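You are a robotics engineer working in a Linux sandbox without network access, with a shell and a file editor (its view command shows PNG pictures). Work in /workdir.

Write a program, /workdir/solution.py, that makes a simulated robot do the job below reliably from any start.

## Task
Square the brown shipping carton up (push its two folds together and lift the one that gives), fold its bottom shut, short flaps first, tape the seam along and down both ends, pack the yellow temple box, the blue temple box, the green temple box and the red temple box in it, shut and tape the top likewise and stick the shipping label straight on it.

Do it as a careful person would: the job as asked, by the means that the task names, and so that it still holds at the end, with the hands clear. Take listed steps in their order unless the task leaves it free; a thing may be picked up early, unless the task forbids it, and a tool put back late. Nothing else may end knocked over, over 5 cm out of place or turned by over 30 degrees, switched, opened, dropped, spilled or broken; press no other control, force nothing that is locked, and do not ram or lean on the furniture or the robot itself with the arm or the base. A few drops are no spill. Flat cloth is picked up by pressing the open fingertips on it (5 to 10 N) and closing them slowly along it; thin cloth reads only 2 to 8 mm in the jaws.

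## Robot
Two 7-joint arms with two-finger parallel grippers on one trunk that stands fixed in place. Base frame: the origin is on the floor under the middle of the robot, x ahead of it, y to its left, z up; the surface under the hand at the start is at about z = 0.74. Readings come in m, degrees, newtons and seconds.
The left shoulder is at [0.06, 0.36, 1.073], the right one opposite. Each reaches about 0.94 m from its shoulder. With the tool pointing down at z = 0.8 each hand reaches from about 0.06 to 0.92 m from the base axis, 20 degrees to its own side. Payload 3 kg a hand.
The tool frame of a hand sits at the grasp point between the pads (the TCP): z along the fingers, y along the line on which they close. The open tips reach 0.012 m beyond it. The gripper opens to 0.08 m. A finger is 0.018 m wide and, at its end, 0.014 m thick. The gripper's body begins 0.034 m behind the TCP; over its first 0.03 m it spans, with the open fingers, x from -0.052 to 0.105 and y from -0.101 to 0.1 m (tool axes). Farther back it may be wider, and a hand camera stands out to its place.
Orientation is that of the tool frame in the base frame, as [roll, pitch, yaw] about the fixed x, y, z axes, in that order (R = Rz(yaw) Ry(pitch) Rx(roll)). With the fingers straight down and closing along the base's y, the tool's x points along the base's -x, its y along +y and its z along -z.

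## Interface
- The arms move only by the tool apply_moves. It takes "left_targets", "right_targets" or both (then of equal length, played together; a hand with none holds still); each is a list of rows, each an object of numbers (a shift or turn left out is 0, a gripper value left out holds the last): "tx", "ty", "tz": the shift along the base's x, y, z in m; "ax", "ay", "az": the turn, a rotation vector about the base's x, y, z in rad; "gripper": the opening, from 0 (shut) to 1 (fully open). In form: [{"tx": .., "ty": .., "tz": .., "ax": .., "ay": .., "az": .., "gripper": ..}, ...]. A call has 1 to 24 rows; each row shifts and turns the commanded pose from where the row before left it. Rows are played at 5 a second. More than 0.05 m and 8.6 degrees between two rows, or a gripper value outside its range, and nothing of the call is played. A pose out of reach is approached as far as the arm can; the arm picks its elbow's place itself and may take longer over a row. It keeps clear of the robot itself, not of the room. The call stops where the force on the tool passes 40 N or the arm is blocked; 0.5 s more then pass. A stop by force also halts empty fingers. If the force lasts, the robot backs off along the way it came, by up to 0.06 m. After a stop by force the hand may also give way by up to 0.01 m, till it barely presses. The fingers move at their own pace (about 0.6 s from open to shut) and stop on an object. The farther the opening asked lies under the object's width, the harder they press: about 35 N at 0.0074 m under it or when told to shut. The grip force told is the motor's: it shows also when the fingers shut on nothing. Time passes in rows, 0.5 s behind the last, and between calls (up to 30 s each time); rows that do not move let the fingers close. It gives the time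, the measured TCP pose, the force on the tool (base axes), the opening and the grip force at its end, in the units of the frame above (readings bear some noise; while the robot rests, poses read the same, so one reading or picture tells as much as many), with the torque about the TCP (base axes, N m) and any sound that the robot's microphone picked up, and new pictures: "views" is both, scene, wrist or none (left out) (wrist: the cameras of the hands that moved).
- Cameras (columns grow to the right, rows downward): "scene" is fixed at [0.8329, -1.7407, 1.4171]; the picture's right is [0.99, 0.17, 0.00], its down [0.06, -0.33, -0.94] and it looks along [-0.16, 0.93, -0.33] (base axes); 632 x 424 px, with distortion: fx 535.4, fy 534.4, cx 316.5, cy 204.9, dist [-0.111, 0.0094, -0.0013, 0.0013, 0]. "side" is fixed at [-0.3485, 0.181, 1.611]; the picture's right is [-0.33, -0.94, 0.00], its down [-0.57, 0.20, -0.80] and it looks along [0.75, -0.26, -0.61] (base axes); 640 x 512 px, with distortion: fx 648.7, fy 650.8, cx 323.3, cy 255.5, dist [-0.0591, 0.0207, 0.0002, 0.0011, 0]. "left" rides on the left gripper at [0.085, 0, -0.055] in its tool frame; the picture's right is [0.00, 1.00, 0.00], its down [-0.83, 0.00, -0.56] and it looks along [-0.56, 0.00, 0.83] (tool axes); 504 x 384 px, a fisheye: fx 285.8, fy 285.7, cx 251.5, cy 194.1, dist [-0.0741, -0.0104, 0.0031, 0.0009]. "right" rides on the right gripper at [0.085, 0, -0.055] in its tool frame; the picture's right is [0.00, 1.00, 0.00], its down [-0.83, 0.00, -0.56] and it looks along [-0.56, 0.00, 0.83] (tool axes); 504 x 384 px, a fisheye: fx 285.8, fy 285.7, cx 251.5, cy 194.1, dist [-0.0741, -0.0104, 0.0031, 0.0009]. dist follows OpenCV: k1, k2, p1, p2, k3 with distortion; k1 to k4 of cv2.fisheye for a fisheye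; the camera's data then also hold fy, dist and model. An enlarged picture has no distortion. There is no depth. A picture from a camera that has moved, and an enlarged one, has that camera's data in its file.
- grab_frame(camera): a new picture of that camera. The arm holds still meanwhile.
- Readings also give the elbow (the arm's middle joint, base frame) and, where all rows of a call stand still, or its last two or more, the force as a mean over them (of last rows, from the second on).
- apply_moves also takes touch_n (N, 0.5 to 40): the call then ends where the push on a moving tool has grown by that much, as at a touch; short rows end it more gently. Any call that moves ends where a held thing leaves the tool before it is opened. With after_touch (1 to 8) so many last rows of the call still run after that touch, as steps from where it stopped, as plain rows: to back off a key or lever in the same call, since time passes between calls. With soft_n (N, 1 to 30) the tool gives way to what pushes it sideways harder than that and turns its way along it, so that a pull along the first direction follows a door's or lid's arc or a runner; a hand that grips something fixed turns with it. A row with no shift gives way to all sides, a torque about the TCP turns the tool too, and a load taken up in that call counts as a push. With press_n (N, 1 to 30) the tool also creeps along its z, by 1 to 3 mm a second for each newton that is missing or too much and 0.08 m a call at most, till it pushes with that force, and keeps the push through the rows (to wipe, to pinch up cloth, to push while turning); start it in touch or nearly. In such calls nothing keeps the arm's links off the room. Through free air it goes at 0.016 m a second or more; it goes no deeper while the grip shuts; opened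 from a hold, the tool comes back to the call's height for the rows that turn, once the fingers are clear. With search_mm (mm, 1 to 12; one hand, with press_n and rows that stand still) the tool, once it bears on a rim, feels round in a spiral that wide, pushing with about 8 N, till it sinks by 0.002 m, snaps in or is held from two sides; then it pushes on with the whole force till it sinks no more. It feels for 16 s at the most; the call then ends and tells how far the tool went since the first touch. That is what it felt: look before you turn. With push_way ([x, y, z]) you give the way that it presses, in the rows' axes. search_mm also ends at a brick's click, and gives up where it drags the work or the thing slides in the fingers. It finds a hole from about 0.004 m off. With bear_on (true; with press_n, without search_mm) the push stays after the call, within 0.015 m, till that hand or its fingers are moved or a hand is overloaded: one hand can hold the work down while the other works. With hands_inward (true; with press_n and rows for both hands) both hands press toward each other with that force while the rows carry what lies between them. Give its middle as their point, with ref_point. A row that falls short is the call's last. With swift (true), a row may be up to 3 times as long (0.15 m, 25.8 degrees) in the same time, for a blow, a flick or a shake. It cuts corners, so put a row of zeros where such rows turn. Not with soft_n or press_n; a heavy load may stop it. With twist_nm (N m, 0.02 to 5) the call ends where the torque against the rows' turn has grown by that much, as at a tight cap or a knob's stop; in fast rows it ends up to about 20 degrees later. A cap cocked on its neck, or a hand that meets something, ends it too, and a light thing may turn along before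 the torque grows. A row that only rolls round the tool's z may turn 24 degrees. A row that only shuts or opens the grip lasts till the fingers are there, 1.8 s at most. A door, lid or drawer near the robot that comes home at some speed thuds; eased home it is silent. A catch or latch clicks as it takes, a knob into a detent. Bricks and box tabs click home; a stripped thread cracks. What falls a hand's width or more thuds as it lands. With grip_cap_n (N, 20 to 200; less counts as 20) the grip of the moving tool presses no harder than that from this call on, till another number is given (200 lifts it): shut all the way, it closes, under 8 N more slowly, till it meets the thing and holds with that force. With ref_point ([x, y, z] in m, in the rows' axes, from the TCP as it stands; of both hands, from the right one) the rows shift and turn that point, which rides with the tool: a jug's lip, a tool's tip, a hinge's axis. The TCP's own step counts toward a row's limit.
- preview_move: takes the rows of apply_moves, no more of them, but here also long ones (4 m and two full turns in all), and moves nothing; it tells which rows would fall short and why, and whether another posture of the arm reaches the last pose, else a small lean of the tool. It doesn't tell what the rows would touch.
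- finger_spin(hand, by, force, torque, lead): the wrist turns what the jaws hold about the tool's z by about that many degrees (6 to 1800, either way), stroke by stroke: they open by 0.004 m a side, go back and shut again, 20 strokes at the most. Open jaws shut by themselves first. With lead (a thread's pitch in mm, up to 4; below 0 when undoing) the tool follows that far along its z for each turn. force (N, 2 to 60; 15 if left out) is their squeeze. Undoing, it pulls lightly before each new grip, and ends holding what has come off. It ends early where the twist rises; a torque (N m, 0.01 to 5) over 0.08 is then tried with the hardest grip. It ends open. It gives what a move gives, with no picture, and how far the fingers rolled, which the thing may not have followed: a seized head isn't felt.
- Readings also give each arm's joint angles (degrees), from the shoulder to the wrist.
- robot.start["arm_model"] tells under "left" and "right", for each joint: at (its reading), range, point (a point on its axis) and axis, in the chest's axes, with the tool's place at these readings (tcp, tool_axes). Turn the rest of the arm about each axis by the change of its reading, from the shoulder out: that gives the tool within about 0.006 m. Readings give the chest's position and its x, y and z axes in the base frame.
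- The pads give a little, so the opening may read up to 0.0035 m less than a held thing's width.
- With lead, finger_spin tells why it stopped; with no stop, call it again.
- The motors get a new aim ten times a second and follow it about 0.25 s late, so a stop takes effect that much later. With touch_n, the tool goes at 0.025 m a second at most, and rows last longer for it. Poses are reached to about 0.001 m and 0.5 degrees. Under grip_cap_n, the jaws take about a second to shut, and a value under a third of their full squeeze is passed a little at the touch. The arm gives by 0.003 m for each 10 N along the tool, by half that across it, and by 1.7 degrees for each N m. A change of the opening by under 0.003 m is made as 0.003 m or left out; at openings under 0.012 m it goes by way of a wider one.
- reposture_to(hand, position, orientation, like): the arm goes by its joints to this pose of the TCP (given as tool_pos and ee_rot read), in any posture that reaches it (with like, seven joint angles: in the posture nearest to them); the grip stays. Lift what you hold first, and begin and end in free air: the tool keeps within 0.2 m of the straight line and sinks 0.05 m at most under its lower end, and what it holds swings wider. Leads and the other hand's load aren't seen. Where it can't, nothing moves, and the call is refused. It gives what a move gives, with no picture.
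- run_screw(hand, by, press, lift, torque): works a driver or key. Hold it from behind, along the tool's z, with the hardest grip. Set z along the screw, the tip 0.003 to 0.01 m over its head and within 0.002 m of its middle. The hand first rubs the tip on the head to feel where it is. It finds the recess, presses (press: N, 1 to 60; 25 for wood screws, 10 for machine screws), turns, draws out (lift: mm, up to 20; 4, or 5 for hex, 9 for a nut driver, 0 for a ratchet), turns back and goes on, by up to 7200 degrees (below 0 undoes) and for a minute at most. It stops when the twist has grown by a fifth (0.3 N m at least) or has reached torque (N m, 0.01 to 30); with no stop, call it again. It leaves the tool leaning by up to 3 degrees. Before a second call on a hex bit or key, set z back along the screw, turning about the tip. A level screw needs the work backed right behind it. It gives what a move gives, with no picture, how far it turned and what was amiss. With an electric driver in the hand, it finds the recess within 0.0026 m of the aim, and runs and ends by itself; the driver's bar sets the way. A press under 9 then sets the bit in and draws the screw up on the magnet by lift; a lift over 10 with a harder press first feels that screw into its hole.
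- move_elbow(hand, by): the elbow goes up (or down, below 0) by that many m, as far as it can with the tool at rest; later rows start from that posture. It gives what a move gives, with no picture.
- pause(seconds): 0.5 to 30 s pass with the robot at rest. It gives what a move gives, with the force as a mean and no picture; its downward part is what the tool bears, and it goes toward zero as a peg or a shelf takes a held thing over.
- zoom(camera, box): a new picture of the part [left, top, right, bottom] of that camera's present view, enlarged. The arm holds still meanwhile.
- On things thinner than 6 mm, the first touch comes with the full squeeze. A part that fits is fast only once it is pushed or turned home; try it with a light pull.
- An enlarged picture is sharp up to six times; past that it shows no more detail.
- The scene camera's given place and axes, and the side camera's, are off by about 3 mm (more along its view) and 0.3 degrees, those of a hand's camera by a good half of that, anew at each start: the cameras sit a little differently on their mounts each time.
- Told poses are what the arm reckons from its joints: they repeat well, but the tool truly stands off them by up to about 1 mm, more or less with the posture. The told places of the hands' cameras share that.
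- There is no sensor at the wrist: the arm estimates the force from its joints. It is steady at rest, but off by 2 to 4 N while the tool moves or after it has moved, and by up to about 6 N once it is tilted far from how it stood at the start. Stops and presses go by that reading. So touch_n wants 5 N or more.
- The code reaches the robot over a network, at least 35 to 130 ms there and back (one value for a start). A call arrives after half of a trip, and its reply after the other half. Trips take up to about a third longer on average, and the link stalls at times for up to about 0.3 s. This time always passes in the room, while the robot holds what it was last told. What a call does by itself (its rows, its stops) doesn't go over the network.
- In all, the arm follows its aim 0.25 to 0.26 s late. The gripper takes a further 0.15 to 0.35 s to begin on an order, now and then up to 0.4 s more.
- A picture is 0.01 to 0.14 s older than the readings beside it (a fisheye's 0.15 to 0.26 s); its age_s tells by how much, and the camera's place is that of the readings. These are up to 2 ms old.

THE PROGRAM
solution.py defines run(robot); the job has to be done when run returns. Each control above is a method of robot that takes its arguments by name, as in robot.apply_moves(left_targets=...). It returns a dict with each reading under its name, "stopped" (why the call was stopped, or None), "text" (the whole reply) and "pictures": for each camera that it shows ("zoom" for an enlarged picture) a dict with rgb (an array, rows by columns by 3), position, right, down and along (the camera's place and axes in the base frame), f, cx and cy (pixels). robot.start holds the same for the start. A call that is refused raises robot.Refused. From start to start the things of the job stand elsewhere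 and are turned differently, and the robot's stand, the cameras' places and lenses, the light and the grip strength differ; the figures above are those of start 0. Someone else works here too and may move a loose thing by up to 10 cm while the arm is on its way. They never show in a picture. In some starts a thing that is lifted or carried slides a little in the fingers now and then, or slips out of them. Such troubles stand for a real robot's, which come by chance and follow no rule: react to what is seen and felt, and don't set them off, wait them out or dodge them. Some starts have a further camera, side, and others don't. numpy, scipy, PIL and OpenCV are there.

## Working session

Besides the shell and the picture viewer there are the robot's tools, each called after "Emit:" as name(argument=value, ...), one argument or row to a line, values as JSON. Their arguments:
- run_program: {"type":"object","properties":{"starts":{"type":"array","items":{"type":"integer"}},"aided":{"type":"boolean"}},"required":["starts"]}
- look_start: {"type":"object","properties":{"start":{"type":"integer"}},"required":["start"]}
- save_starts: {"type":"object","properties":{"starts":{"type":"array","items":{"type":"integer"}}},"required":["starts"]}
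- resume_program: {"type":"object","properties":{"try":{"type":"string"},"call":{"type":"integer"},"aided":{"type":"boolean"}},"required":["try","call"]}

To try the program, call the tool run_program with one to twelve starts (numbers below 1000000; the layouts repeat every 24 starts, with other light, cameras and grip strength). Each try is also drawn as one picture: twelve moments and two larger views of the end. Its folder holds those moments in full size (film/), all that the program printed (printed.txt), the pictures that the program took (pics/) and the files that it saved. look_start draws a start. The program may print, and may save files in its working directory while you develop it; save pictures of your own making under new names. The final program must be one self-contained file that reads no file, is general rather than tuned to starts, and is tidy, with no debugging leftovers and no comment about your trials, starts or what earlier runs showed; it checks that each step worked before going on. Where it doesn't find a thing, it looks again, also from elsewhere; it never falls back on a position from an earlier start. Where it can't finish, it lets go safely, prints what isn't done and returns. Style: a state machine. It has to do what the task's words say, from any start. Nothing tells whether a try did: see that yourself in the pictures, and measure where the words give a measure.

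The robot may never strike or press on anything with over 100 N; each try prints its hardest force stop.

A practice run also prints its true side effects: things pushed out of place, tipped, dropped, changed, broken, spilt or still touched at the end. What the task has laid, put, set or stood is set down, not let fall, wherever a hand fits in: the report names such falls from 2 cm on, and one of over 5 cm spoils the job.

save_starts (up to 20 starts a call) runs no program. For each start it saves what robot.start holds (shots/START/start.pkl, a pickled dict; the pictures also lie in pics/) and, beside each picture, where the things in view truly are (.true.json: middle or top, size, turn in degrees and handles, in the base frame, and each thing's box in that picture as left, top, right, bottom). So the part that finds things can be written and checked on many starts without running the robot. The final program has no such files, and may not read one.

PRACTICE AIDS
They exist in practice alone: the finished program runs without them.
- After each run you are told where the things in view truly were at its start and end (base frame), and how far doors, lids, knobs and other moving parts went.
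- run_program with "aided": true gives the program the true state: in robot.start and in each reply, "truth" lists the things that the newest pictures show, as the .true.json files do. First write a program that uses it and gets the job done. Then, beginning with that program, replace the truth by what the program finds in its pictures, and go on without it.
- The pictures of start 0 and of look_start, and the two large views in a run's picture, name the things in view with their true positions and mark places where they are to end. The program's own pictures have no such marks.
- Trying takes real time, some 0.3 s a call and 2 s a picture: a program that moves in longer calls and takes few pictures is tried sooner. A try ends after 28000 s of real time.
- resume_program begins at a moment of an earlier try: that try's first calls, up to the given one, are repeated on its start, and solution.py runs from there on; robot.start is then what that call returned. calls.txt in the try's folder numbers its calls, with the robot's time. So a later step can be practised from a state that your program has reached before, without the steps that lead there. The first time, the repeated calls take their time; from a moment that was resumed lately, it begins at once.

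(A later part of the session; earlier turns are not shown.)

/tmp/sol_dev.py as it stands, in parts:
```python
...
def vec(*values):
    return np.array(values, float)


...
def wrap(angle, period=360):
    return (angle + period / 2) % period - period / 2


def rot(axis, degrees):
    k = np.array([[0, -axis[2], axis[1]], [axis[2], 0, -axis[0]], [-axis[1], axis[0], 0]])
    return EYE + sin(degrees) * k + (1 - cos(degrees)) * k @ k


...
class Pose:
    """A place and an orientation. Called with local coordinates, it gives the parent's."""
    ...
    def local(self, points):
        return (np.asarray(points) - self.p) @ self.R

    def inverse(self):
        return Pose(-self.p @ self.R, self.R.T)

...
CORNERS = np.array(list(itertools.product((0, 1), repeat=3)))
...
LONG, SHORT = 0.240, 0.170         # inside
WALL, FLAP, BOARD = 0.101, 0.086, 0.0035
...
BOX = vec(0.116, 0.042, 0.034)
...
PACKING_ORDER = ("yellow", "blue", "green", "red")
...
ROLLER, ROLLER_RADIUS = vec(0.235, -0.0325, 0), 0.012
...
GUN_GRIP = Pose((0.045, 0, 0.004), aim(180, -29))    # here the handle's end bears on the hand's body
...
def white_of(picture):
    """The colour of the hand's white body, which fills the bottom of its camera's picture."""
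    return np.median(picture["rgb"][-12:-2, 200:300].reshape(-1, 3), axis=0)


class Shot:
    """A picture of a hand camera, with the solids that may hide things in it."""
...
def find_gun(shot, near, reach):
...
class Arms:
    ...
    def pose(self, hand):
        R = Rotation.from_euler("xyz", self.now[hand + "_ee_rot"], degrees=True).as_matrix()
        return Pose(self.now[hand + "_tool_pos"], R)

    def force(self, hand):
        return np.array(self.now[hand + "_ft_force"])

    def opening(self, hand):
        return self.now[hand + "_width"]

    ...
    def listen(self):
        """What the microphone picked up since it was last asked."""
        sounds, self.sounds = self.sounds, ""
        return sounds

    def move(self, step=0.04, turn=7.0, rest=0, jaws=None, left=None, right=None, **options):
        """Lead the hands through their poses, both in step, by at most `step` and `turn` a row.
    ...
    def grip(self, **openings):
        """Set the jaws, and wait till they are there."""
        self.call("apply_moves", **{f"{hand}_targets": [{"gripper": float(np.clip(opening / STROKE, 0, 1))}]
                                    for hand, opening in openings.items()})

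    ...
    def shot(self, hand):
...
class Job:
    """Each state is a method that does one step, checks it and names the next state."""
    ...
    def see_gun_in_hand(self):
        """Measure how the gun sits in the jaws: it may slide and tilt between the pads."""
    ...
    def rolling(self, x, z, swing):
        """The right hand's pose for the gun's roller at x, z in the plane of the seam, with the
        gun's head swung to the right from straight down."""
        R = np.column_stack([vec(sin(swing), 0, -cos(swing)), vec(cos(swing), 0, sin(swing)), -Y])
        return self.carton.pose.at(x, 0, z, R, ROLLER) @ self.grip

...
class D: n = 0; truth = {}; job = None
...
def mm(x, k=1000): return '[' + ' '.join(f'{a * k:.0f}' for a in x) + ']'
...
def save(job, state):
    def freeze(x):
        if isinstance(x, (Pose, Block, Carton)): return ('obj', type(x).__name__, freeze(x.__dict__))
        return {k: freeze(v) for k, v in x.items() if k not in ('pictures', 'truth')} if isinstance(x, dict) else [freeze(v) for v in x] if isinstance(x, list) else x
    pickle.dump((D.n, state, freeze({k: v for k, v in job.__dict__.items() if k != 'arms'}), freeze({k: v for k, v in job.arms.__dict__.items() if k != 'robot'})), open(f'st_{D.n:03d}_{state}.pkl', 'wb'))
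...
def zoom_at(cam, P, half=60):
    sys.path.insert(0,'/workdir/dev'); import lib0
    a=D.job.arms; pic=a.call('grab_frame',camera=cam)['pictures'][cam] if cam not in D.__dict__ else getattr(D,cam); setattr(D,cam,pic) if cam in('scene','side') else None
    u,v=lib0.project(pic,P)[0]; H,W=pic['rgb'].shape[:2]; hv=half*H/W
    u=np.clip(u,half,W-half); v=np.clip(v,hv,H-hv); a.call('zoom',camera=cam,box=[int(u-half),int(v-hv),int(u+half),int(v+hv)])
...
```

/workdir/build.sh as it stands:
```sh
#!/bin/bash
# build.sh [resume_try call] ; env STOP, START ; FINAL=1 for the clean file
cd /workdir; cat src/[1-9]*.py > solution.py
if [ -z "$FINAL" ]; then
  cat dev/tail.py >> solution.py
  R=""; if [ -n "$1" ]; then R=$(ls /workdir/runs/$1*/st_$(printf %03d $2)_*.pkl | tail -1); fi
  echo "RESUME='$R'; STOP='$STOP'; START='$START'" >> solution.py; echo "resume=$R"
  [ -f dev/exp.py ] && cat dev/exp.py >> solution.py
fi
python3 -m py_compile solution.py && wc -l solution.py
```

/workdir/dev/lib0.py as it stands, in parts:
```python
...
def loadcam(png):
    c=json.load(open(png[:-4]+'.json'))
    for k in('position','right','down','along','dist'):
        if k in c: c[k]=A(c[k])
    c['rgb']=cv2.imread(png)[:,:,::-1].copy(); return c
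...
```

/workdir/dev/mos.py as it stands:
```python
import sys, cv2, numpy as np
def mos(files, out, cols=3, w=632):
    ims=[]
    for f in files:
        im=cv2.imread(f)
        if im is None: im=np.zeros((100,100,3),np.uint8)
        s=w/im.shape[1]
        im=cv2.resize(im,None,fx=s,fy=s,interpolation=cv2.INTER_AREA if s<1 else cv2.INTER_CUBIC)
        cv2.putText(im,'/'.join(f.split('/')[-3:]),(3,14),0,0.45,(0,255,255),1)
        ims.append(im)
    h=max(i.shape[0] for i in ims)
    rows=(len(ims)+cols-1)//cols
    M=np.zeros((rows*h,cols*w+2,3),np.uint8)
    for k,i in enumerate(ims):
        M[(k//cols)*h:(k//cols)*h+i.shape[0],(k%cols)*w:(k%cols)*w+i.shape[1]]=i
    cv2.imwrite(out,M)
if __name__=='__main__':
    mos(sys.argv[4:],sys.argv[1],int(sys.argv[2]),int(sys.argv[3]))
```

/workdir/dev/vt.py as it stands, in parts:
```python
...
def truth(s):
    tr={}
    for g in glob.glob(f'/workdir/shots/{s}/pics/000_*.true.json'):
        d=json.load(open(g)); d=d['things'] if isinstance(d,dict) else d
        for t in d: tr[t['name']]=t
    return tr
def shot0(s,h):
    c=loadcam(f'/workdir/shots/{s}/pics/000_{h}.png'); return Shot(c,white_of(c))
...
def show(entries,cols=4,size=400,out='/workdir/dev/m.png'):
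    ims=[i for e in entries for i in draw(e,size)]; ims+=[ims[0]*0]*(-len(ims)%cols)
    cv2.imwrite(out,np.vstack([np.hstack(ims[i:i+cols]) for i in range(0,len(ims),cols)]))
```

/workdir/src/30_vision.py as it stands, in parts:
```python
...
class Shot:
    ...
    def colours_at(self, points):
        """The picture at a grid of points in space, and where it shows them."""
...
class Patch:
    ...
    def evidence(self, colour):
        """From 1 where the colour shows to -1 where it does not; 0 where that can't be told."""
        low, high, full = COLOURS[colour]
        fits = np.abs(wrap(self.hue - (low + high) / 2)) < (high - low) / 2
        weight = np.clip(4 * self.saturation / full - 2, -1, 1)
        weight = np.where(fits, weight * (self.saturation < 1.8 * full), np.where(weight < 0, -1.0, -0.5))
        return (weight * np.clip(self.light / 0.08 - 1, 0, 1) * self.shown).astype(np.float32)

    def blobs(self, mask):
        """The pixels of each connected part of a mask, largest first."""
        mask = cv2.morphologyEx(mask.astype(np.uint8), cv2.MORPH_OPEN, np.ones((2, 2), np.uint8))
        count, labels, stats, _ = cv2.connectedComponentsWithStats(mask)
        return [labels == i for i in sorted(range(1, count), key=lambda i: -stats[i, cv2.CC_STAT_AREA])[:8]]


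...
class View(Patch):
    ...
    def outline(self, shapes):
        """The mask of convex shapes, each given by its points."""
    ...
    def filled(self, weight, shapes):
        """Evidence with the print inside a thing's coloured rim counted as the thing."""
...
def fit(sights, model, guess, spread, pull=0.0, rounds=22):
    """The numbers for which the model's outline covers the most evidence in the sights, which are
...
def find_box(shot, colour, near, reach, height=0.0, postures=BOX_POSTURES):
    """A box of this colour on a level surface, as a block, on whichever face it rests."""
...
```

```bash
cd /workdir; cat > dev/exp.py <<'EOF'
def carrying(self):
    at = self.carton.pose.at
    return [(at(0.27, -0.04, 0.28, rot(Z, 100) @ GUN_GRIP.R), (30, 35, -55, 95, 70, 55, 95)),
            (at(0.24, -0.08, 0.33, rot(Z, 125) @ GUN_GRIP.R), (-15, 10, 0, 105, 35, 55, 85)),
            (at(0.24, -0.08, 0.33, rot(Z, 160) @ GUN_GRIP.R), (-65, 30, 60, 100, 0, 80, 70)),
            (self.rolling(0.16, 0.25, -60), (-80, 55, 80, 100, 25, 42, -30))]
Job.carrying_gun = carrying
def ln(self, tag):
    a = self.arms; K = self.carton.pose; G = a.pose('right') @ self.grip.inverse()
    print(D.n, tag, 'F', mm(a.now.get('right_mean force', a.force('right')) @ K.R, 10), 'M', mm(a.now['right_moment'] @ K.R, 100), f"w{a.opening('right')*1000:.1f} g{a.now['right_gripper_force']:.0f}", 'rol', mm(K.local(G(ROLLER))), 'Fl', mm(a.force('left') @ K.R, 1), a.listen().strip(), flush=True)
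def tape_seam(self):
    arms, carton = self.arms, self.carton
    wall, top, low = LONG / 2 + BOARD + ROLLER_RADIUS, carton.top + ROLLER_RADIUS, carton.top - 0.055
    g = -60
    arms.move(right=self.rolling(wall + 0.03, low, g), step=0.02, rest=1)
    self.see_gun_in_hand()
    arms.move(right=self.rolling(wall + 0.006, low, g), step=0.01, rest=3); ln(self, 'free')
    save(self, 'wall')
    for d in np.arange(0.002, -0.0121, -0.0015):
        arms.move(right=self.rolling(wall + d, low, g), step=0.002, rest=3); heard = 'rip' in arms.sounds; ln(self, f'{d*1000:.1f}')
        if heard: break
    self.see_gun_in_hand()
    for z in (0.012, 0.024, 0.036, 0.048):
        arms.move(right=self.rolling(wall + d - 0.001, low + z, g), step=0.004, rest=3); ln(self, f'up {z*1000:.0f}')
    self.see_gun_in_hand()
    arms.move(right=self.rolling(wall + 0.02, top + 0.02, g), step=0.01, rest=3); ln(self, 'off')
    zoom_at('side', carton.pose(0.12, 0, 0.17), 70)
    return 'x'
Job.tape_seam = tape_seam
EOF
./build.sh
```

```text
resume=
1208 solution.py
```

Emit:
run_program(
  starts=[4],
  aided=true,
)

```text
start 4: the program crashed; ended at 15 s after 12 calls; force stops 0; side effects: none; picture: runs/050_start4/film.png
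truly, at the start (base frame, m): brown shipping carton middle [0.63, -0.195, 0.742], turned -51.0 degrees; yellow temple box middle [0.438, -0.14, 0.757], turned 46.0 degrees; brown shipping carton inside top [0.595, -0.223, 0.828], turned -51.0 degrees; blue temple box middle [0.366, -0.04, 0.757], turned 153.0 degrees; green temple box middle [0.527, -0.033, 0.757], turned 39.0 degrees; red temple box middle [0.476, 0.018, 0.757], turned -125.0 degrees; shipping label middle [0.616, 0.08, 0.815], turned -42.0 degrees; brown shipping carton front bottom flap middle [0.556, -0.254, 0.742], turned to 0.0 degrees (shut 90.0, open 0.0); brown shipping carton left bottom flap middle [0.538, -0.224, 0.749], turned to 0.0 degrees (shut 90.0, open 0.0); brown shipping carton back bottom flap middle [0.663, -0.386, 0.752], turned to 0.0 degrees (shut 90.0, open 0.0); brown shipping carton right bottom flap middle [0.688, -0.411, 0.745], turned to -0.0 degrees (shut 90.0, open 0.0); label feeder middle [0.633, 0.099, 0.777], turned -42.0 degrees; brown shipping carton left wall middle [0.608, -0.168, 0.749], turned to 2.0 degrees (shut 90.0, open 0.0); brown shipping carton back wall middle [0.736, -0.328, 0.752], turned to 178.0 degrees (shut 90.0, open 0.0); brown shipping carton right wall middle [0.758, -0.355, 0.745], turned to 2.0 degrees (shut 90.0, open 0.0); brown shipping carton left top flap middle [0.678, -0.111, 0.749], turned to 0.0 degrees (shut 90.0, open 0.0)
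truly, at the end (base frame, m): brown shipping carton middle [0.63, -0.195, 0.742], turned -51.0 degrees; yellow temple box middle [0.438, -0.14, 0.757], turned 46.0 degrees; brown shipping carton inside top [0.595, -0.223, 0.828], turned -51.0 degrees; blue temple box middle [0.366, -0.04, 0.757], turned 153.0 degrees; green temple box middle [0.527, -0.033, 0.757], turned 39.0 degrees; red temple box middle [0.476, 0.018, 0.757], turned -125.0 degrees; shipping label middle [0.616, 0.08, 0.815], turned -42.0 degrees; label feeder middle [0.633, 0.099, 0.777], turned -42.0 degrees
truly, parts that move: brown shipping carton front bottom flap turns from 90 (shut) to 0 (open) degrees: 0 at the start, 0 to 0 on the way, 0 at the end; brown shipping carton left bottom flap turns from 90 (shut) to 0 (open) degrees: 0 at the start, 0 to 0 on the way, 0 at the end; brown shipping carton back bottom flap turns from 90 (shut) to 0 (open) degrees: 0 at the start, 0 to 0 on the way, 0 at the end; brown shipping carton right bottom flap turns from 90 (shut) to 0 (open) degrees: -0 at the start, -0 to -0 on the way, -0 at the end; brown shipping carton left wall turns from 90 (shut) to 0 (open) degrees: 2 at the start, 2 to 2 on the way, 2 at the end; brown shipping carton back wall turns from 90 (shut) to 0 (open) degrees: 178 at the start, 178 to 178 on the way, 178 at the end; brown shipping carton right wall turns from 90 (shut) to 0 (open) degrees: 2 at the start, 2 to 2 on the way, 2 at the end; brown shipping carton left top flap turns from 90 (shut) to 0 (open) degrees: 0 at the start, 0 to 0 on the way, 0 at the end
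0 survey t=0 real=0
12 TROUBLE not all the things of the job can be seen ['survey:676']
Traceback (most recent call last):
  File "solution.py", line 1153, in run
    try: state = getattr(job, state)()
                 ~~~~~~~~~~~~~~~~~~~^^
  File "solution.py", line 676, in survey
    raise Trouble("not all the things of the job can be seen")
<run_path>.Trouble: not all the things of the job can be seen

During handling of the above exception, another exception occurred:

Traceback (most recent call last):
  File "solution.py", line 1155, in run
    print(D.n, 'TROUBLE', str(e)[:300], [f'{f.name}:{f.lineno}' for f in traceback.extract_tb(sys.exc_info()[2])[1:]]); rep(); return
                                                                                                                        ~~~^^
  File "solution.py", line 1110, in rep
    print(' ', D.n, tag, joints() if jt else '', ' '.join(f"{h[0]}{mm(K.local(a.pose(h).p))} F{mm(a.force(h) @ K.R, 1)} w{a.opening(h) * 1000:.0f} e{np.linalg.norm(a.pose(h).p - a.target[h].p) * 1000:.0f}" for h in hands), flush=True)
                                                 ~~~~~~~~^^^^^^^^^^^^^^^^^^^^^^^^^^^^^^^^^^^^^^^^^^^^^^^^^^^^^^^^^^^^^^^^^^^^^^^^^^^^^^^^^^^^^^^^^^^^^^^^^^^^^^^^^^^^^^^^^^^^^^^^^^^^^^^^^^^^^^^^^^^^^^^^^^^^^^^^^^^^^^^^^^^^
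  File "solution.py", line 1110, in <genexpr>
    print(' ', D.n, tag, joints() if jt else '', ' '.join(f"{h[0]}{mm(K.local(a.pose(h).p))} F{mm(a.force(h) @ K.R, 1)} w{a.opening(h) * 1000:.0f} e{np.linalg.norm(a.pose(h).p - a.target[h].p) * 1000:.0f}" for h in hands), flush=True)
                                                                      ^^^^^^^
AttributeError: 'NoneType' object has no attribute 'local'
```

```bash
cd /workdir; cat src/30_vision.py; ls runs/050_start4 runs/050_start4/pics; python3 dev/mos.py /tmp/m.jpg 4 400 $(ls runs/050_start4/pics/*.png | head -2) $(ls runs/050_start4/fit*.jpg | head -10)
```

```text
# ---------------------------------------------------------------- vision

FINGER_ROW = 252                   # the hand's own fingers hide the rows below this one

# A colour is a range of hues and a saturation, in logarithmic chroma against the robot's white.
COLOURS = {"brown": (36, 70, 0.40), "yellow": (71, 100, 0.90), "green": (130, 175, 0.62),
           "blue": (195, 240, 0.58), "red": (-2, 22, 0.85), "orange": (22, 74, 1.02)}


def white_of(picture):
    """The colour of the hand's white body, which fills the bottom of its camera's picture."""
    return np.median(picture["rgb"][-12:-2, 200:300].reshape(-1, 3), axis=0)


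class Shot:
    """A picture of a hand camera, with the solids that may hide things in it."""

    def __init__(self, picture, white, hiding=()):
        self.picture, self.white, self.hiding, self.last_row = picture, white, list(hiding), FINGER_ROW
        self.pose = Pose(picture["position"], np.column_stack([picture[k] for k in ("right", "down", "along")]))

    def colours_at(self, points):
        """The picture at a grid of points in space, and where it shows them."""
        cam, c = self.picture, self.pose.local(points)
        radius = np.hypot(c[..., 0], c[..., 1]) + 1e-12
        angle = np.arctan2(radius, c[..., 2])
        scale = angle * np.polyval([*cam["dist"][::-1], 1], angle ** 2) / radius
        u = (cam["cx"] + cam["f"] * scale * c[..., 0]).astype(np.float32)
        v = (cam["cy"] + cam["fy"] * scale * c[..., 1]).astype(np.float32)
        rgb = cv2.GaussianBlur(cam["rgb"].astype(np.float32), (0, 0), 0.7)
        shown = ((u > 1) & (u < rgb.shape[1] - 2) & (v > 1) & (v < self.last_row)
                 & (np.hypot(u - cam["cx"], v - cam["cy"]) < 0.505 * rgb.shape[1]))
        return cv2.remap(rgb, u, v, cv2.INTER_LINEAR), shown


class Patch:
    """Part of a shot, resampled at a grid of points in space."""

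    def __init__(self, shot, points):
        self.points = points
        rgb, self.shown = shot.colours_at(points)
        level = np.log((rgb + 4) / (shot.white + 4))
        self.warm, self.yellowish = level[..., 0] - level[..., 1], level[..., 1] - level[..., 2]
        self.hue = np.degrees(np.arctan2(self.yellowish, self.warm))
        self.saturation = np.hypot(self.warm, self.yellowish)
        self.light = (rgb / shot.white).max(axis=-1)

    def evidence(self, colour):
        """From 1 where the colour shows to -1 where it does not; 0 where that can't be told."""
        low, high, full = COLOURS[colour]
        fits = np.abs(wrap(self.hue - (low + high) / 2)) < (high - low) / 2
        weight = np.clip(4 * self.saturation / full - 2, -1, 1)
        weight = np.where(fits, weight * (self.saturation < 1.8 * full), np.where(weight < 0, -1.0, -0.5))
        return (weight * np.clip(self.light / 0.08 - 1, 0, 1) * self.shown).astype(np.float32)

    def blobs(self, mask):
        """The pixels of each connected part of a mask, largest first."""
        mask = cv2.morphologyEx(mask.astype(np.uint8), cv2.MORPH_OPEN, np.ones((2, 2), np.uint8))
        count, labels, stats, _ = cv2.connectedComponentsWithStats(mask)
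        return [labels == i for i in sorted(range(1, count), key=lambda i: -stats[i, cv2.CC_STAT_AREA])[:8]]


class Plan(Patch):
    """A shot laid onto a level plane around a place."""
    CELL = 0.002

    def __init__(self, shot, middle, half):
        steps = np.arange(-half, half, self.CELL)
        x, y = np.meshgrid(steps, steps)
        super().__init__(shot, middle + np.dstack([x, y, 0 * x]))

    def rectangles(self, mask):
        """For each blob: its middle, its long side's bearing, its length and its width."""
        for blob in self.blobs(mask):
            middle, size, angle = cv2.minAreaRect(self.points[blob][:, :2].astype(np.float32))
            yield np.array(middle), angle + 90 * (size[1] > size[0]), max(size), min(size)


class View(Patch):
    """A shot as a pinhole camera would take it that is aimed at a ball in space."""
    SIZE = 560

    def __init__(self, shot, middle, radius):
        along = unit(middle - shot.pose.p)
        right = unit(np.cross(shot.pose.R[:, 1], along))
        self.pose = Pose(shot.pose.p, np.column_stack([right, np.cross(along, right), along]))
        self.focal = self.SIZE / 2 / np.tan(np.arcsin(min(radius / np.linalg.norm(middle - shot.pose.p), 0.85)))
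        steps = (np.arange(self.SIZE) - self.SIZE / 2) / self.focal
        x, y = np.meshgrid(steps, steps)
        super().__init__(shot, self.pose(np.dstack([x, y, 1 + 0 * x])))
        self.shown &= self.outline(shot.hiding) == 0

    def outline(self, shapes):
        """The mask of convex shapes, each given by its points."""
        mask = np.zeros((self.SIZE, self.SIZE), np.uint8)
        for points in shapes:
            c = self.pose.local(points)
            if c[:, 2].max() > 0.02:
                pixels = c[:, :2] / np.maximum(c[:, 2:], 0.02) * self.focal + self.SIZE / 2
                cv2.fillConvexPoly(mask, cv2.convexHull(np.round(pixels * 16).astype(np.int32)), 1, shift=4)
        return mask

    def filled(self, weight, shapes):
        """Evidence with the print inside a thing's coloured rim counted as the thing."""
        inside = self.outline(shapes) > 0
        blobs = [b for b in self.blobs(weight > 0.3) if (b & inside).sum() > 0.4 * b.sum()]
        if blobs:
            hull = np.zeros(weight.shape, np.uint8)
            cv2.fillConvexPoly(hull, cv2.convexHull(cv2.findNonZero(np.any(blobs, axis=0).astype(np.uint8))), 1)
            weight = np.where((cv2.erode(hull, np.ones((5, 5), np.uint8)) > 0) & self.shown, np.float32(1), weight)
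        return weight


def fit(sights, model, guess, spread, pull=0.0, rounds=22):
    """The numbers for which the model's outline covers the most evidence in the sights, which are
    pairs of a view and its evidence; `pull` holds each number to its guess. It also gives how well
    the two sides of the outline agree with the evidence, from -1 to 1."""
    guess, spread = np.array(guess, float), np.array(spread, float)

    def gain(step):
        shapes, total = model(guess + step * spread), 0.0
        for view, weight in sights:
            mask = view.outline(shapes)
            total += cv2.mean(weight, mask)[0] * cv2.countNonZero(mask)
        return total - np.sum(pull * step ** 2)

    random = np.random.default_rng(0)
    n = len(guess)
    mean, cov, best = np.zeros(n), np.eye(n), (gain(np.zeros(n)), np.zeros(n))
    for _ in range(rounds + 2 * n):
        steps = random.multivariate_normal(mean, cov, 16 + 4 * n)
        gains = np.array([gain(step) for step in steps])
        elite = steps[np.argsort(-gains)[:len(steps) // 4]]
        cov = 0.5 * cov + 0.5 * (elite - mean).T @ (elite - mean) / len(elite)
        mean = elite.mean(axis=0)
        best = max(best, (gains.max(), elite[0]), key=lambda pair: pair[0])
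    numbers = guess + best[1] * spread
    return numbers, agreement(sights, model(numbers))


def agreement(sights, shapes):
    """The lesser of how well a band just inside and one just outside the outline fit the evidence."""
    inner, outer = [], []
    for view, weight in sights:
        mask, brush = view.outline(shapes), np.ones((15, 15), np.uint8)
        inner.append(weight[(mask > cv2.erode(mask, brush)) & view.shown])
        outer.append(-weight[(mask < cv2.dilate(mask, brush)) & view.shown])
    inner, outer = np.concatenate(inner), np.concatenate(outer)
    return min(inner.mean(), outer.mean()) if len(inner) > 1500 else -1.0


def coloured_sights(shots, colour, middle, radius):
    views = [View(shot, middle, radius) for shot in shots]
    return [(view, view.evidence(colour)) for view in views]


def find_flat_carton(shot, near):
    plan = Plan(shot, vec(*near[:2], TABLE_Z + 0.006), 0.6)
    for middle, angle, length, width in plan.rectangles(plan.evidence("brown") > 0.3):
        if length > 0.3 and width > 0.18:
            yaw = bearing(middle) - 45 + wrap(angle - bearing(middle) + 45, 180)
            guess = on_table(*middle, yaw)
            sights = coloured_sights([shot], "brown", guess.p, 0.3)
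            found, score = fit(sights, lambda q: corners_of(lying_carton(on_table(*q), 2)),
                               (*guess(-SHORT / 2, 0, 0)[:2], yaw), (0.02, 0.02, 5))
            if score > 0.45:
                return on_table(*found)
    return None


def find_table(shot, carton):
    """A pose on the table's front edge, before the flat carton, with x along the edge."""
    plan = Plan(shot, carton(0.085, -0.1, 0), 0.4)
    place = carton.local(plan.points)
    plain = plan.shown & (plan.saturation < 0.25) & (plan.light > 0.15)
    tint = cv2.GaussianBlur(plan.warm - plan.yellowish, (0, 0), 1.5)
    beside = plain & (np.abs(place[..., 1]) < 0.05) & (np.abs(np.abs(place[..., 0] - 0.085) - 0.23) < 0.02)
    if not beside.any():
        return None
    weight = np.where(np.abs(tint - np.median(tint[beside])) < 0.08, 1, -1)
    use = plain & (np.abs(place[..., 0] - 0.085) < 0.33) & (place[..., 1] < 0.05)
    points, weight, best = plan.points[use] - carton.p, weight[use], (0, 0, 0)
    for yaw in carton.yaw + np.arange(-25, 25, 0.5):
        depth = points @ rot(Z, yaw)[:, 1]
        order = np.argsort(-depth)
        total = np.cumsum(weight[order])
        best = max(best, (total.max(), yaw, depth[order[total.argmax()]]))
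    count, yaw, depth = best
    return on_table(*carton.p[:2], yaw).at(0, depth, 0) if count > 1500 and depth < -0.05 else None


def find_label(shot, near, reach, height, yaw):
    """The white label at a height over the table, with its x within 90 degrees of yaw."""
    plan = Plan(shot, vec(*near[:2], TABLE_Z + height), reach)
    for level in (0.8, 0.68, 0.92, 0.56):
        white = ((plan.light > level) & (plan.saturation < 0.18) & plan.shown).astype(np.uint8)
        for middle, angle, length, width in plan.rectangles(cv2.morphologyEx(white, cv2.MORPH_CLOSE, np.ones((3, 3)))):
            if abs(length - LABEL[0]) > 0.02 or not -0.012 < width - LABEL[1] < 0.03:
                continue
            guess = on_table(*middle, yaw + wrap(angle - yaw, 180), height)
            view = View(shot, guess.p, 0.11)
            weight = np.clip((view.light - level) / 0.12, -1, 1)
            weight = (np.where(view.saturation < 0.2, weight, -1) * view.shown).astype(np.float32)
            weight[view.outline([guess((CORNERS - 0.5) * LABEL * 0.85)]) > 0] = 1
            found, score = fit([(view, weight)], lambda q: [on_table(*q, height)((CORNERS - 0.5) * LABEL)],
                               (*middle, guess.yaw), (0.006, 0.006, 4), rounds=14)
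            if score > 0.45:
                return on_table(*found, height)
    return None


def find_box(shot, colour, near, reach, height=0.0, postures=BOX_POSTURES):
    """A box of this colour on a level surface, as a block, on whichever face it rests."""
    plan = Plan(shot, vec(*near[:2], TABLE_Z + height + 0.025), reach)
    for middle, angle, length, width in plan.rectangles(plan.evidence(colour) > 0.3):
        if not (0.05 < length < 0.22 and 0.02 < width < 0.12):
            continue
        guess = on_table(*middle, angle, height)
        view = View(shot, guess(0, 0, 0.02), 0.12)
        sights = [(view, view.filled(view.evidence(colour), [box_block(guess, BOX + 0.02).corners()]))]
        results = []
        for size in postures:
            found, score = fit(sights, lambda q: [box_block(on_table(*q, height), size).corners()],
                               (*middle, angle), (0.012, 0.012, 12), rounds=12)
            results.append((score + 0.04 * (size is BOX), box_block(on_table(*found, height), size)))
        score, block = max(results, key=lambda result: result[0])
        if score > 0.45:
            return block
    return None


def gun_sights(shot, gun):
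    view = View(shot, gun(0.07, 0, 0), 0.18)
    return [(view, np.maximum(view.evidence("red"), view.evidence("orange")))]


def find_gun(shot, near, reach):
    plan = Plan(shot, vec(*near[:2], TABLE_Z + 0.04), reach)
    mask = np.maximum(plan.evidence("red"), plan.evidence("orange")) > 0.3
    for blob in plan.blobs(cv2.dilate(mask.astype(np.uint8), np.ones((7, 7), np.uint8))):
        blob &= mask
        orange, red = blob & (plan.hue > 45), blob & (plan.hue < 22)
        if min(orange.sum(), red.sum()) * plan.CELL ** 2 < 0.001:
            continue
        roll = plan.points[orange].mean(axis=0)
        away = plan.points[red] - roll
        handle = away[np.linalg.norm(away, axis=1) > 0.08]
        if len(handle) < 50:
            continue
        guess = on_table(*roll[:2], bearing(-handle.mean(axis=0)) - 12, GUN_HEIGHT).at(-0.13, -0.027, 0)
        found, score = fit(gun_sights(shot, guess), lambda q: gun_shapes(on_table(*q, GUN_HEIGHT)),
                           (*guess.p[:2], guess.yaw), (0.015, 0.015, 6))
        if score > 0.4:
            return on_table(*found, GUN_HEIGHT)
    return None


runs/050_start4:
calls.txt
film
film.png
fit_003_001.jpg
fit_003_002.jpg
fit_003_003.jpg
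fit_003_004.jpg
fit_003_005.jpg
fit_003_006.jpg
fit_003_007.jpg
fit_003_008.jpg
fit_006_009.jpg
fit_006_010.jpg
fit_006_011.jpg
fit_009_012.jpg
fit_009_013.jpg
fit_012_014.jpg
log.txt
pics
printed.txt
solution.py
st_000_survey.pkl

runs/050_start4/pics:
000_left.json
000_left.png
000_right.json
000_right.png
000_scene.json
000_scene.png
000_side.json
000_side.png
002_right.json
002_right.png
003_left.json
003_left.png
006_right.json
006_right.png
007_left.json
007_left.png
009_right.json
009_right.png
010_left.json
010_left.png
013_right.json
013_right.png
014_left.json
014_left.png
```

View /tmp/m.jpg

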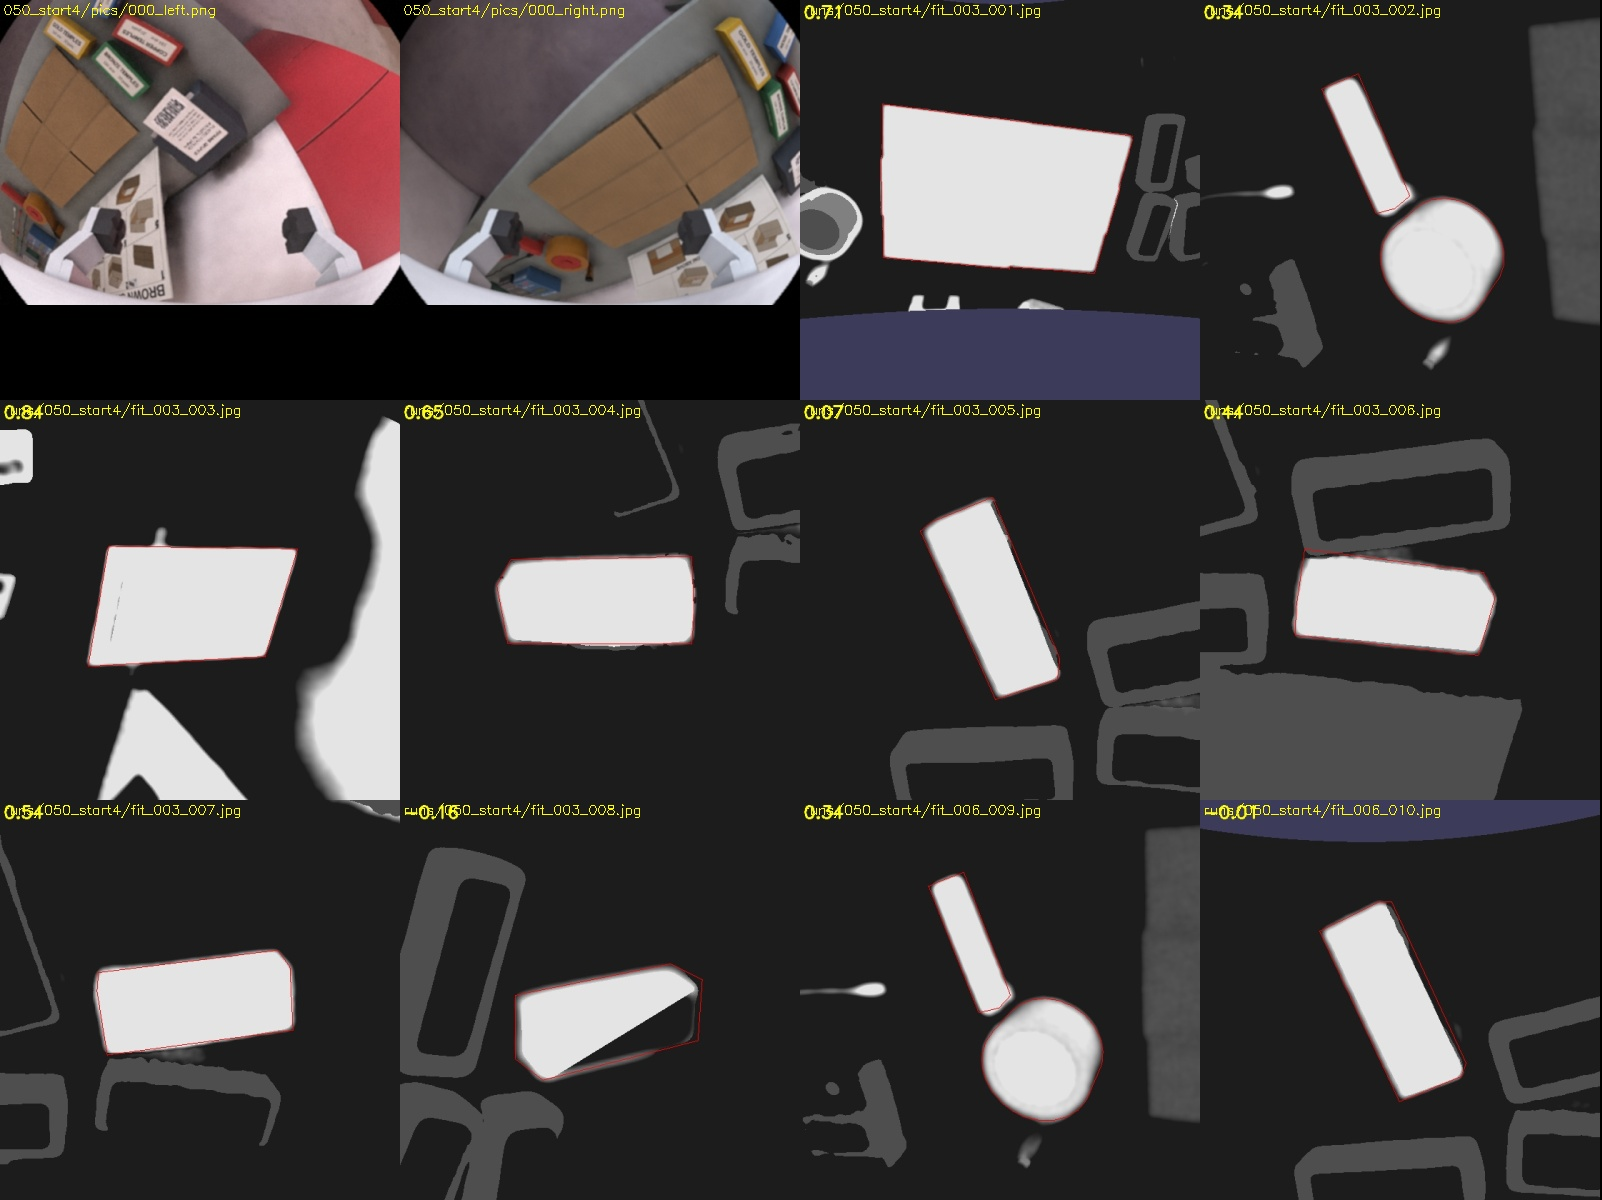

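```bash
cd /workdir; python3 - <<'EOF'
s=open('src/30_vision.py').read()
old=s[s.index("    def filled(self"):s.index("def fit(")]
new='''    def filled(self, weight, shapes):
        """Evidence with the white sticker inside a thing's coloured rim counted as the thing."""
        inside = self.outline(shapes) > 0
        parts = [b for b in self.blobs(weight > 0.3) if (b & inside).sum() > 0.4 * b.sum()]
        if not parts:
            return weight
        core = hull_of(parts)
        paper = np.percentile(self.light[core], 95)
        white = cv2.morphologyEx(((self.light > 0.8 * paper) & (self.saturation < 0.2)).astype(np.uint8),
                                 cv2.MORPH_CLOSE, self.brush(2))
        stickers = [b for b in self.blobs(white) if (b & core).sum() > 0.35 * b.sum() and (b & inside).sum() > 0.97 * b.sum()]
        whole = hull_of(parts + [cv2.dilate(b.astype(np.uint8), self.brush(0.003 * self.zoom)) > 0 for b in stickers])
        return np.where((cv2.erode(whole.astype(np.uint8), self.brush(0.5)) > 0) & self.shown, np.float32(1), weight)

    def brush(self, radius):
        """A disc with a radius in the camera's own pixels."""
        return cv2.getStructuringElement(cv2.MORPH_ELLIPSE, (2 * int(radius * self.enlarged + 0.5) + 1,) * 2)


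def hull_of(masks):
    hull = np.zeros(masks[0].shape, np.uint8)
    cv2.fillConvexPoly(hull, cv2.convexHull(cv2.findNonZero(np.any(masks, axis=0).astype(np.uint8))), 1)
    return hull > 0


'''
s=s.replace(old,new)
s=s.replace("""        steps = (np.arange(self.SIZE) - self.SIZE / 2) / self.focal
""","""        self.enlarged = self.focal / shot.picture["f"]
        self.zoom = shot.picture["f"] / np.linalg.norm(middle - shot.pose.p)      # camera pixels in a metre
        steps = (np.arange(self.SIZE) - self.SIZE / 2) / self.focal
""")
s=s.replace('''        mask, brush = view.outline(shapes), np.ones((15, 15), np.uint8)
        inner.append(weight[(mask > cv2.erode(mask, brush)) & view.shown])
        outer.append(-weight[(mask < cv2.dilate(mask, brush)) & view.shown])
''','''        mask, near, far = view.outline(shapes), view.brush(1.5), view.brush(4.5)
        inner.append(weight[(cv2.erode(mask, near) > cv2.erode(mask, far)) & view.shown])
        outer.append(-weight[(cv2.dilate(mask, near) < cv2.dilate(mask, far)) & view.shown])
''')
s=s.replace('''    """The lesser of how well a band just inside and one just outside the outline fit the evidence."""''','''    """The lesser of how well a band inside and one outside the outline's blur fit the evidence."""''')
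s=s.replace("if len(inner) > 1500 else","if len(inner) > 1000 else")
open('src/30_vision.py','w').write(s)
EOF
cat > dev/vb.py <<'EOF'
exec(open('/workdir/dev/vt.py').read())
from multiprocessing import Pool
def one(s):
    tr=truth(s); o=f'{s:2d} '; E=[]
    for h in('left','right'):
        sh=shot0(s,h)
        for c in PACKING_ORDER:
            t=tr.get(c+' temple box')
            if not t: continue
            P=Pose(t['centre'],rot(Z,t['yaw']))((CORNERS-.5)*BOX)
            if not sh.colours_at(P[None])[1].all(): continue
            LOG.clear(); b=find_box(sh,c,vec(*t['centre'][:2],0),0.3,postures=[BOX])
            if b: e=b.pose.local(t['centre'])[:2]*1000; o+=f"{h[0]}{c[0]} {LOG[-1][2][1]:.2f} {np.hypot(*e):.0f}mm {wrap(t['yaw']-b.pose.yaw,180):.0f}d | "
            else: o+=f"{h[0]}{c[0]} MISS {[round(l[2][1],2) for l in LOG]} | "
    return o
if __name__=='__main__':
    for o in Pool(2).map(one,range(24)): print(o)
EOF
time python3 dev/vb.py
```

```text
 0 lb 0.95 2mm -1d | lg 0.98 1mm 0d | lr 0.98 1mm -1d | rg 1.00 3mm -0d | 
 1 lg 0.94 5mm -0d | rg 0.99 4mm -1d | 
 2 ly 0.99 1mm -1d | lg 0.96 1mm -1d | lr 0.97 2mm -1d | ry 0.94 2mm -0d | rg 0.71 2mm 0d | rr 0.97 3mm -0d | 
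 3 lg 1.00 3mm -0d | lr 0.99 3mm 0d | ry 0.96 1mm -0d | rb 0.45 1mm -2d | rg 0.94 1mm -0d | rr 0.99 1mm -0d | 
 4 ly 0.91 5mm -0d | lg 0.99 5mm -0d | lr 0.96 4mm 1d | ry 0.94 1mm -1d | rg 0.85 1mm 1d | 
 5 lg 0.99 4mm 1d | ry 0.98 2mm 0d | rb 0.97 3mm -1d | rg 0.97 3mm -0d | rr 0.70 1mm 1d | 
 6 ly 0.95 4mm -1d | lb 0.91 1mm 0d | lg 1.00 3mm 0d | lr 1.00 3mm 0d | ry 0.98 3mm -1d | rb 1.00 3mm 0d | rg 0.96 3mm 0d | rr 1.00 3mm -1d | 
 7 lg 1.00 2mm -0d | lr 1.00 1mm -0d | ry 0.98 2mm -0d | rg 0.96 3mm -0d | rr 1.00 3mm -1d | 
 8 lg 1.00 3mm -0d | ry 0.95 3mm 0d | rb 1.00 3mm -0d | rg 0.93 5mm 0d | rr 0.98 5mm -1d | 
 9 lg 0.97 2mm 1d | lr 0.99 1mm -1d | 
10 lg 1.00 2mm -0d | lr 1.00 2mm 0d | ry 1.00 2mm 1d | rg 0.99 2mm -0d | 
11 lg 1.00 4mm -0d | lr 1.00 4mm 0d | ry 1.00 5mm -1d | rg 1.00 8mm -1d | rr 1.00 8mm 1d | 
12 lg 0.99 2mm -1d | rg 0.99 4mm -1d | 
13 lg 0.99 2mm -0d | lr 1.00 2mm 0d | ry 0.99 2mm 0d | rg 1.00 2mm 0d | rr 1.00 2mm -0d | 
14 ly 0.97 1mm -0d | lb 0.99 2mm -0d | lg 1.00 2mm 0d | lr 0.99 3mm -0d | 
15 ly 0.91 2mm -1d | lb 0.88 2mm 1d | lg 0.98 2mm 1d | lr 0.99 1mm -0d | 
16 lg 1.00 3mm -0d | lr 1.00 2mm 0d | ry 0.99 4mm -0d | rg 1.00 5mm 0d | rr 1.00 5mm -1d | 
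17 lg 1.00 2mm 0d | lr 0.99 1mm -0d | ry 0.99 2mm 0d | rg 0.97 3mm 0d | 
18 lg 0.82 2mm 0d | ry 0.98 4mm 0d | rg 0.99 6mm -0d | 
19 lg 1.00 1mm -0d | ry 0.98 3mm 0d | rg 1.00 3mm -0d | 
20 ly 1.00 6mm 1d | lb 0.97 6mm 0d | lg 0.97 7mm -0d | lr 1.00 4mm 1d | ry 1.00 1mm 0d | rb 0.90 3mm 0d | rg 1.00 2mm 0d | rr 1.00 1mm -0d | 
21 lg 0.84 3mm 0d | ry 0.94 2mm -0d | rg 0.99 1mm 1d | 
22 ry 0.93 3mm 0d | rg 0.89 4mm -0d | 
23 lg 0.91 3mm 0d | rg 0.96 1mm -1d | 
real	0m18.041s
user	0m31.674s
sys	0m1.836s
```

```bash
cd /workdir; cat > dev/vs.py <<'EOF'
exec(open('/workdir/dev/vt.py').read())
r=sys.argv[1]; ent=[]
for f in sys.argv[2:]:
    c=loadcam(f'runs/{r}/pics/{f}.png'); sh=Shot(c,white_of(loadcam(f'runs/{r}/pics/000_{f[4:]}.png')))
    for col in PACKING_ORDER:
        LOG.clear(); b=find_box(sh,col,vec(0.45,-0.05,0),0.38,postures=[BOX]); print(f,col,b and (b.pose.p[:2],round(b.pose.yaw)),[round(l[2][1],2) for l in LOG]); ent+=LOG[-1:] if col=='blue' else []
    LOG.clear(); g=find_gun(sh,vec(0.9,-0.5,0),0.35); print('gun',[round(l[2][1],2) for l in LOG])
show(ent,size=300)
EOF
python3 dev/vs.py 050_start4 002_right 003_left 007_left; ./build.sh
```

```text
002_right yellow (array([ 0.4383, -0.1395]), 47) [np.float32(1.0)]
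002_right blue None [np.float32(0.31)]
002_right green (array([ 0.5266, -0.0333]), 39) [np.float32(0.89)]
002_right red (array([0.4756, 0.0169]), 55) [np.float32(0.88)]
gun [np.float32(0.85)]
003_left yellow (array([ 0.437 , -0.1365]), 45) [np.float32(0.99)]
003_left blue (array([ 0.3633, -0.0384]), 152) [np.float32(0.87)]
003_left green (array([ 0.5244, -0.0297]), 38) [np.float32(0.91)]
003_left red (array([0.4743, 0.0204]), 55) [np.float32(0.93)]
gun []
007_left yellow (array([ 0.4363, -0.1375]), 46) [np.float32(0.97)]
007_left blue (array([ 0.3633, -0.0391]), 153) [np.float32(0.8)]
007_left green (array([ 0.5248, -0.0305]), 39) [np.float32(0.98)]
007_left red (array([0.4744, 0.02  ]), 55) [np.float32(0.99)]
gun []
resume=
1224 solution.py
```

Emit:
run_program(
  starts=[4],
  aided=true,
)

```text
start 4: the program ran to its end; ended at 180 s after 82 calls; force stops 0; side effects: ship carton back bottom is still touched; ship carton front bottom is still touched; picture: runs/051_start4/film.png
truly, at the start (base frame, m): brown shipping carton middle [0.63, -0.195, 0.742], turned -51.0 degrees; yellow temple box middle [0.438, -0.14, 0.757], turned 46.0 degrees; brown shipping carton inside top [0.595, -0.223, 0.828], turned -51.0 degrees; blue temple box middle [0.366, -0.04, 0.757], turned 153.0 degrees; green temple box middle [0.527, -0.033, 0.757], turned 39.0 degrees; red temple box middle [0.476, 0.018, 0.757], turned -125.0 degrees; shipping label middle [0.616, 0.08, 0.815], turned -42.0 degrees; brown shipping carton front bottom flap middle [0.556, -0.254, 0.742], turned to 0.0 degrees (shut 90.0, open 0.0); brown shipping carton left bottom flap middle [0.538, -0.224, 0.749], turned to 0.0 degrees (shut 90.0, open 0.0); brown shipping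 carton back bottom flap middle [0.663, -0.386, 0.752], turned to 0.0 degrees (shut 90.0, open 0.0); brown shipping carton right bottom flap middle [0.688, -0.411, 0.745], turned to -0.0 degrees (shut 90.0, open 0.0); label feeder middle [0.633, 0.099, 0.777], turned -42.0 degrees; brown shipping carton left wall middle [0.608, -0.168, 0.749], turned to 2.0 degrees (shut 90.0, open 0.0); brown shipping carton back wall middle [0.736, -0.328, 0.752], turned to 178.0 degrees (shut 90.0, open 0.0); brown shipping carton right wall middle [0.758, -0.355, 0.745], turned to 2.0 degrees (shut 90.0, open 0.0); brown shipping carton left top flap middle [0.678, -0.111, 0.749], turned to 0.0 degrees (shut 90.0, open 0.0)
truly, at the end (base frame, m): brown shipping carton middle [0.523, -0.306, 0.876], turned -57.0 degrees; yellow temple box middle [0.438, -0.14, 0.757], turned 46.0 degrees; brown shipping carton inside top [0.596, -0.259, 0.921], turned -57.0 degrees; blue temple box middle [0.366, -0.04, 0.757], turned 153.0 degrees; green temple box middle [0.527, -0.033, 0.757], turned 39.0 degrees; red temple box middle [0.476, 0.018, 0.757], turned -125.0 degrees; shipping label middle [0.616, 0.08, 0.815], turned -42.0 degrees; brown shipping carton left bottom flap middle [0.554, -0.196, 0.923], turned to 90.0 degrees (shut 90.0, open 0.0); brown shipping carton left wall middle [0.532, -0.159, 0.876], turned to 87.8 degrees (shut 90.0, open 0.0); brown shipping carton front bottom flap middle [0.56, -0.282, 0.927], turned to 90.3 degrees (shut 90.0, open 0.0); brown shipping carton back bottom flap middle [0.636, -0.241, 0.927], turned to 90.3 degrees (shut 90.0, open 0.0); red tape gun middle [0.889, -0.467, 0.769], turned 31.0 degrees; brown shipping carton back wall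 middle [0.673, -0.217, 0.876], turned to 92.2 degrees (shut 90.0, open 0.0); brown shipping carton left top flap middle [0.532, -0.158, 0.786], turned to -1.2 degrees (shut 90.0, open 0.0); black plug middle [0.981, -0.565, 0.746], turned -172.0 degrees; brown shipping carton right bottom flap middle [0.642, -0.327, 0.923], turned to 90.0 degrees (shut 90.0, open 0.0)
truly, parts that move: brown shipping carton front bottom flap turns from 90 (shut) to 0 (open) degrees: 0 at the start, -1.4 to 90.3 on the way, 90.3 at the end; brown shipping carton left bottom flap turns from 90 (shut) to 0 (open) degrees: 0 at the start, -0.2 to 131.8 on the way, 90 at the end; brown shipping carton back bottom flap turns from 90 (shut) to 0 (open) degrees: 0 at the start, -11.9 to 90.3 on the way, 90.3 at the end; brown shipping carton right bottom flap turns from 90 (shut) to 0 (open) degrees: -0 at the start, -0.1 to 126.6 on the way, 90 at the end; brown shipping carton left wall turns from 90 (shut) to 0 (open) degrees: 2 at the start, 2 to 129.9 on the way, 87.8 at the end; brown shipping carton back wall turns from 90 (shut) to 0 (open) degrees: 178 at the start, 50.1 to 178 on the way, 92.2 at the end; brown shipping carton right wall turns from 90 (shut) to 0 (open) degrees: 2 at the start, 2 to 129.9 on the way, 87.8 at the end; brown shipping carton left top flap turns from 90 (shut) to 0 (open) degrees: 0 at the start, -1.3 to 0 on the way, -1.2 at the end
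0 survey t=0 real=0
3 open_tube t=2 real=9
  6 lying d[-2 1] sh2 s0.93 err[1 -1] -0.0 Lw2 
  18 lying d[-0 1] sh21 s0.90 err[1 -1] 0.2 Lw22 
18 stand_up t=36 real=39
  30 see d[3 -1] y-51.2 sh28 fl[-1 1 1 3] s0.68 err[2 -3] 0.2 Lw29 
30 square t=60 real=61
  41 see d[-4 3] y-59.0 sh87 fl[-1 -1 2 4] s0.59 err[4 -3] 0.0 Lw87 
41 fold_short_flaps t=88 real=95
  50 see d[12 -3] y-59.5 sh88 fl[-1 68 1 4] s0.65 err[3 -2] 0.5 Lw88 Rb65 
  59 see d[-2 4] y-58.0 sh88 fl[-2 69 1 87] s0.68 err[0 -1] -0.0 Lb90 Lw88 Rb65 
59 fold_long_flaps t=128 real=134
  72 see d[2 3] y-57.5 sh88 fl[90 90 90 90] s0.60 err[1 -2] 0.5 Kb90 Kt3 Fb90 Lb90 Lw88 Rb90 
72 take_gun t=160 real=167
  74 gun y54 moved[1 -0 0] slack-44 s0.77 
  80 gun y31 moved[-20 17 0] slack28 s0.63 
82 TROUBLE the tape gun is not where it was ['take_gun:980', 'require:653']
  82  Kb90 Kt3 Fb90 Lb90 Lw88 Rb90  l[-103 -3 202] F[0 -3 13] w48 e9 r[348 85 123] F[-0 2 3] w80 e0
```

```bash
cd /workdir; python3 dev/mos.py /tmp/m.jpg 3 480 $(ls runs/051_start4/pics/*right.png | tail -1) $(ls runs/051_start4/fit*.jpg | tail -2); ls runs/051_start4/fit*.jpg | tail -3
```

```text
runs/051_start4/fit_074_015.jpg
runs/051_start4/fit_080_016.jpg
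runs/051_start4/fit_082_017.jpg
```

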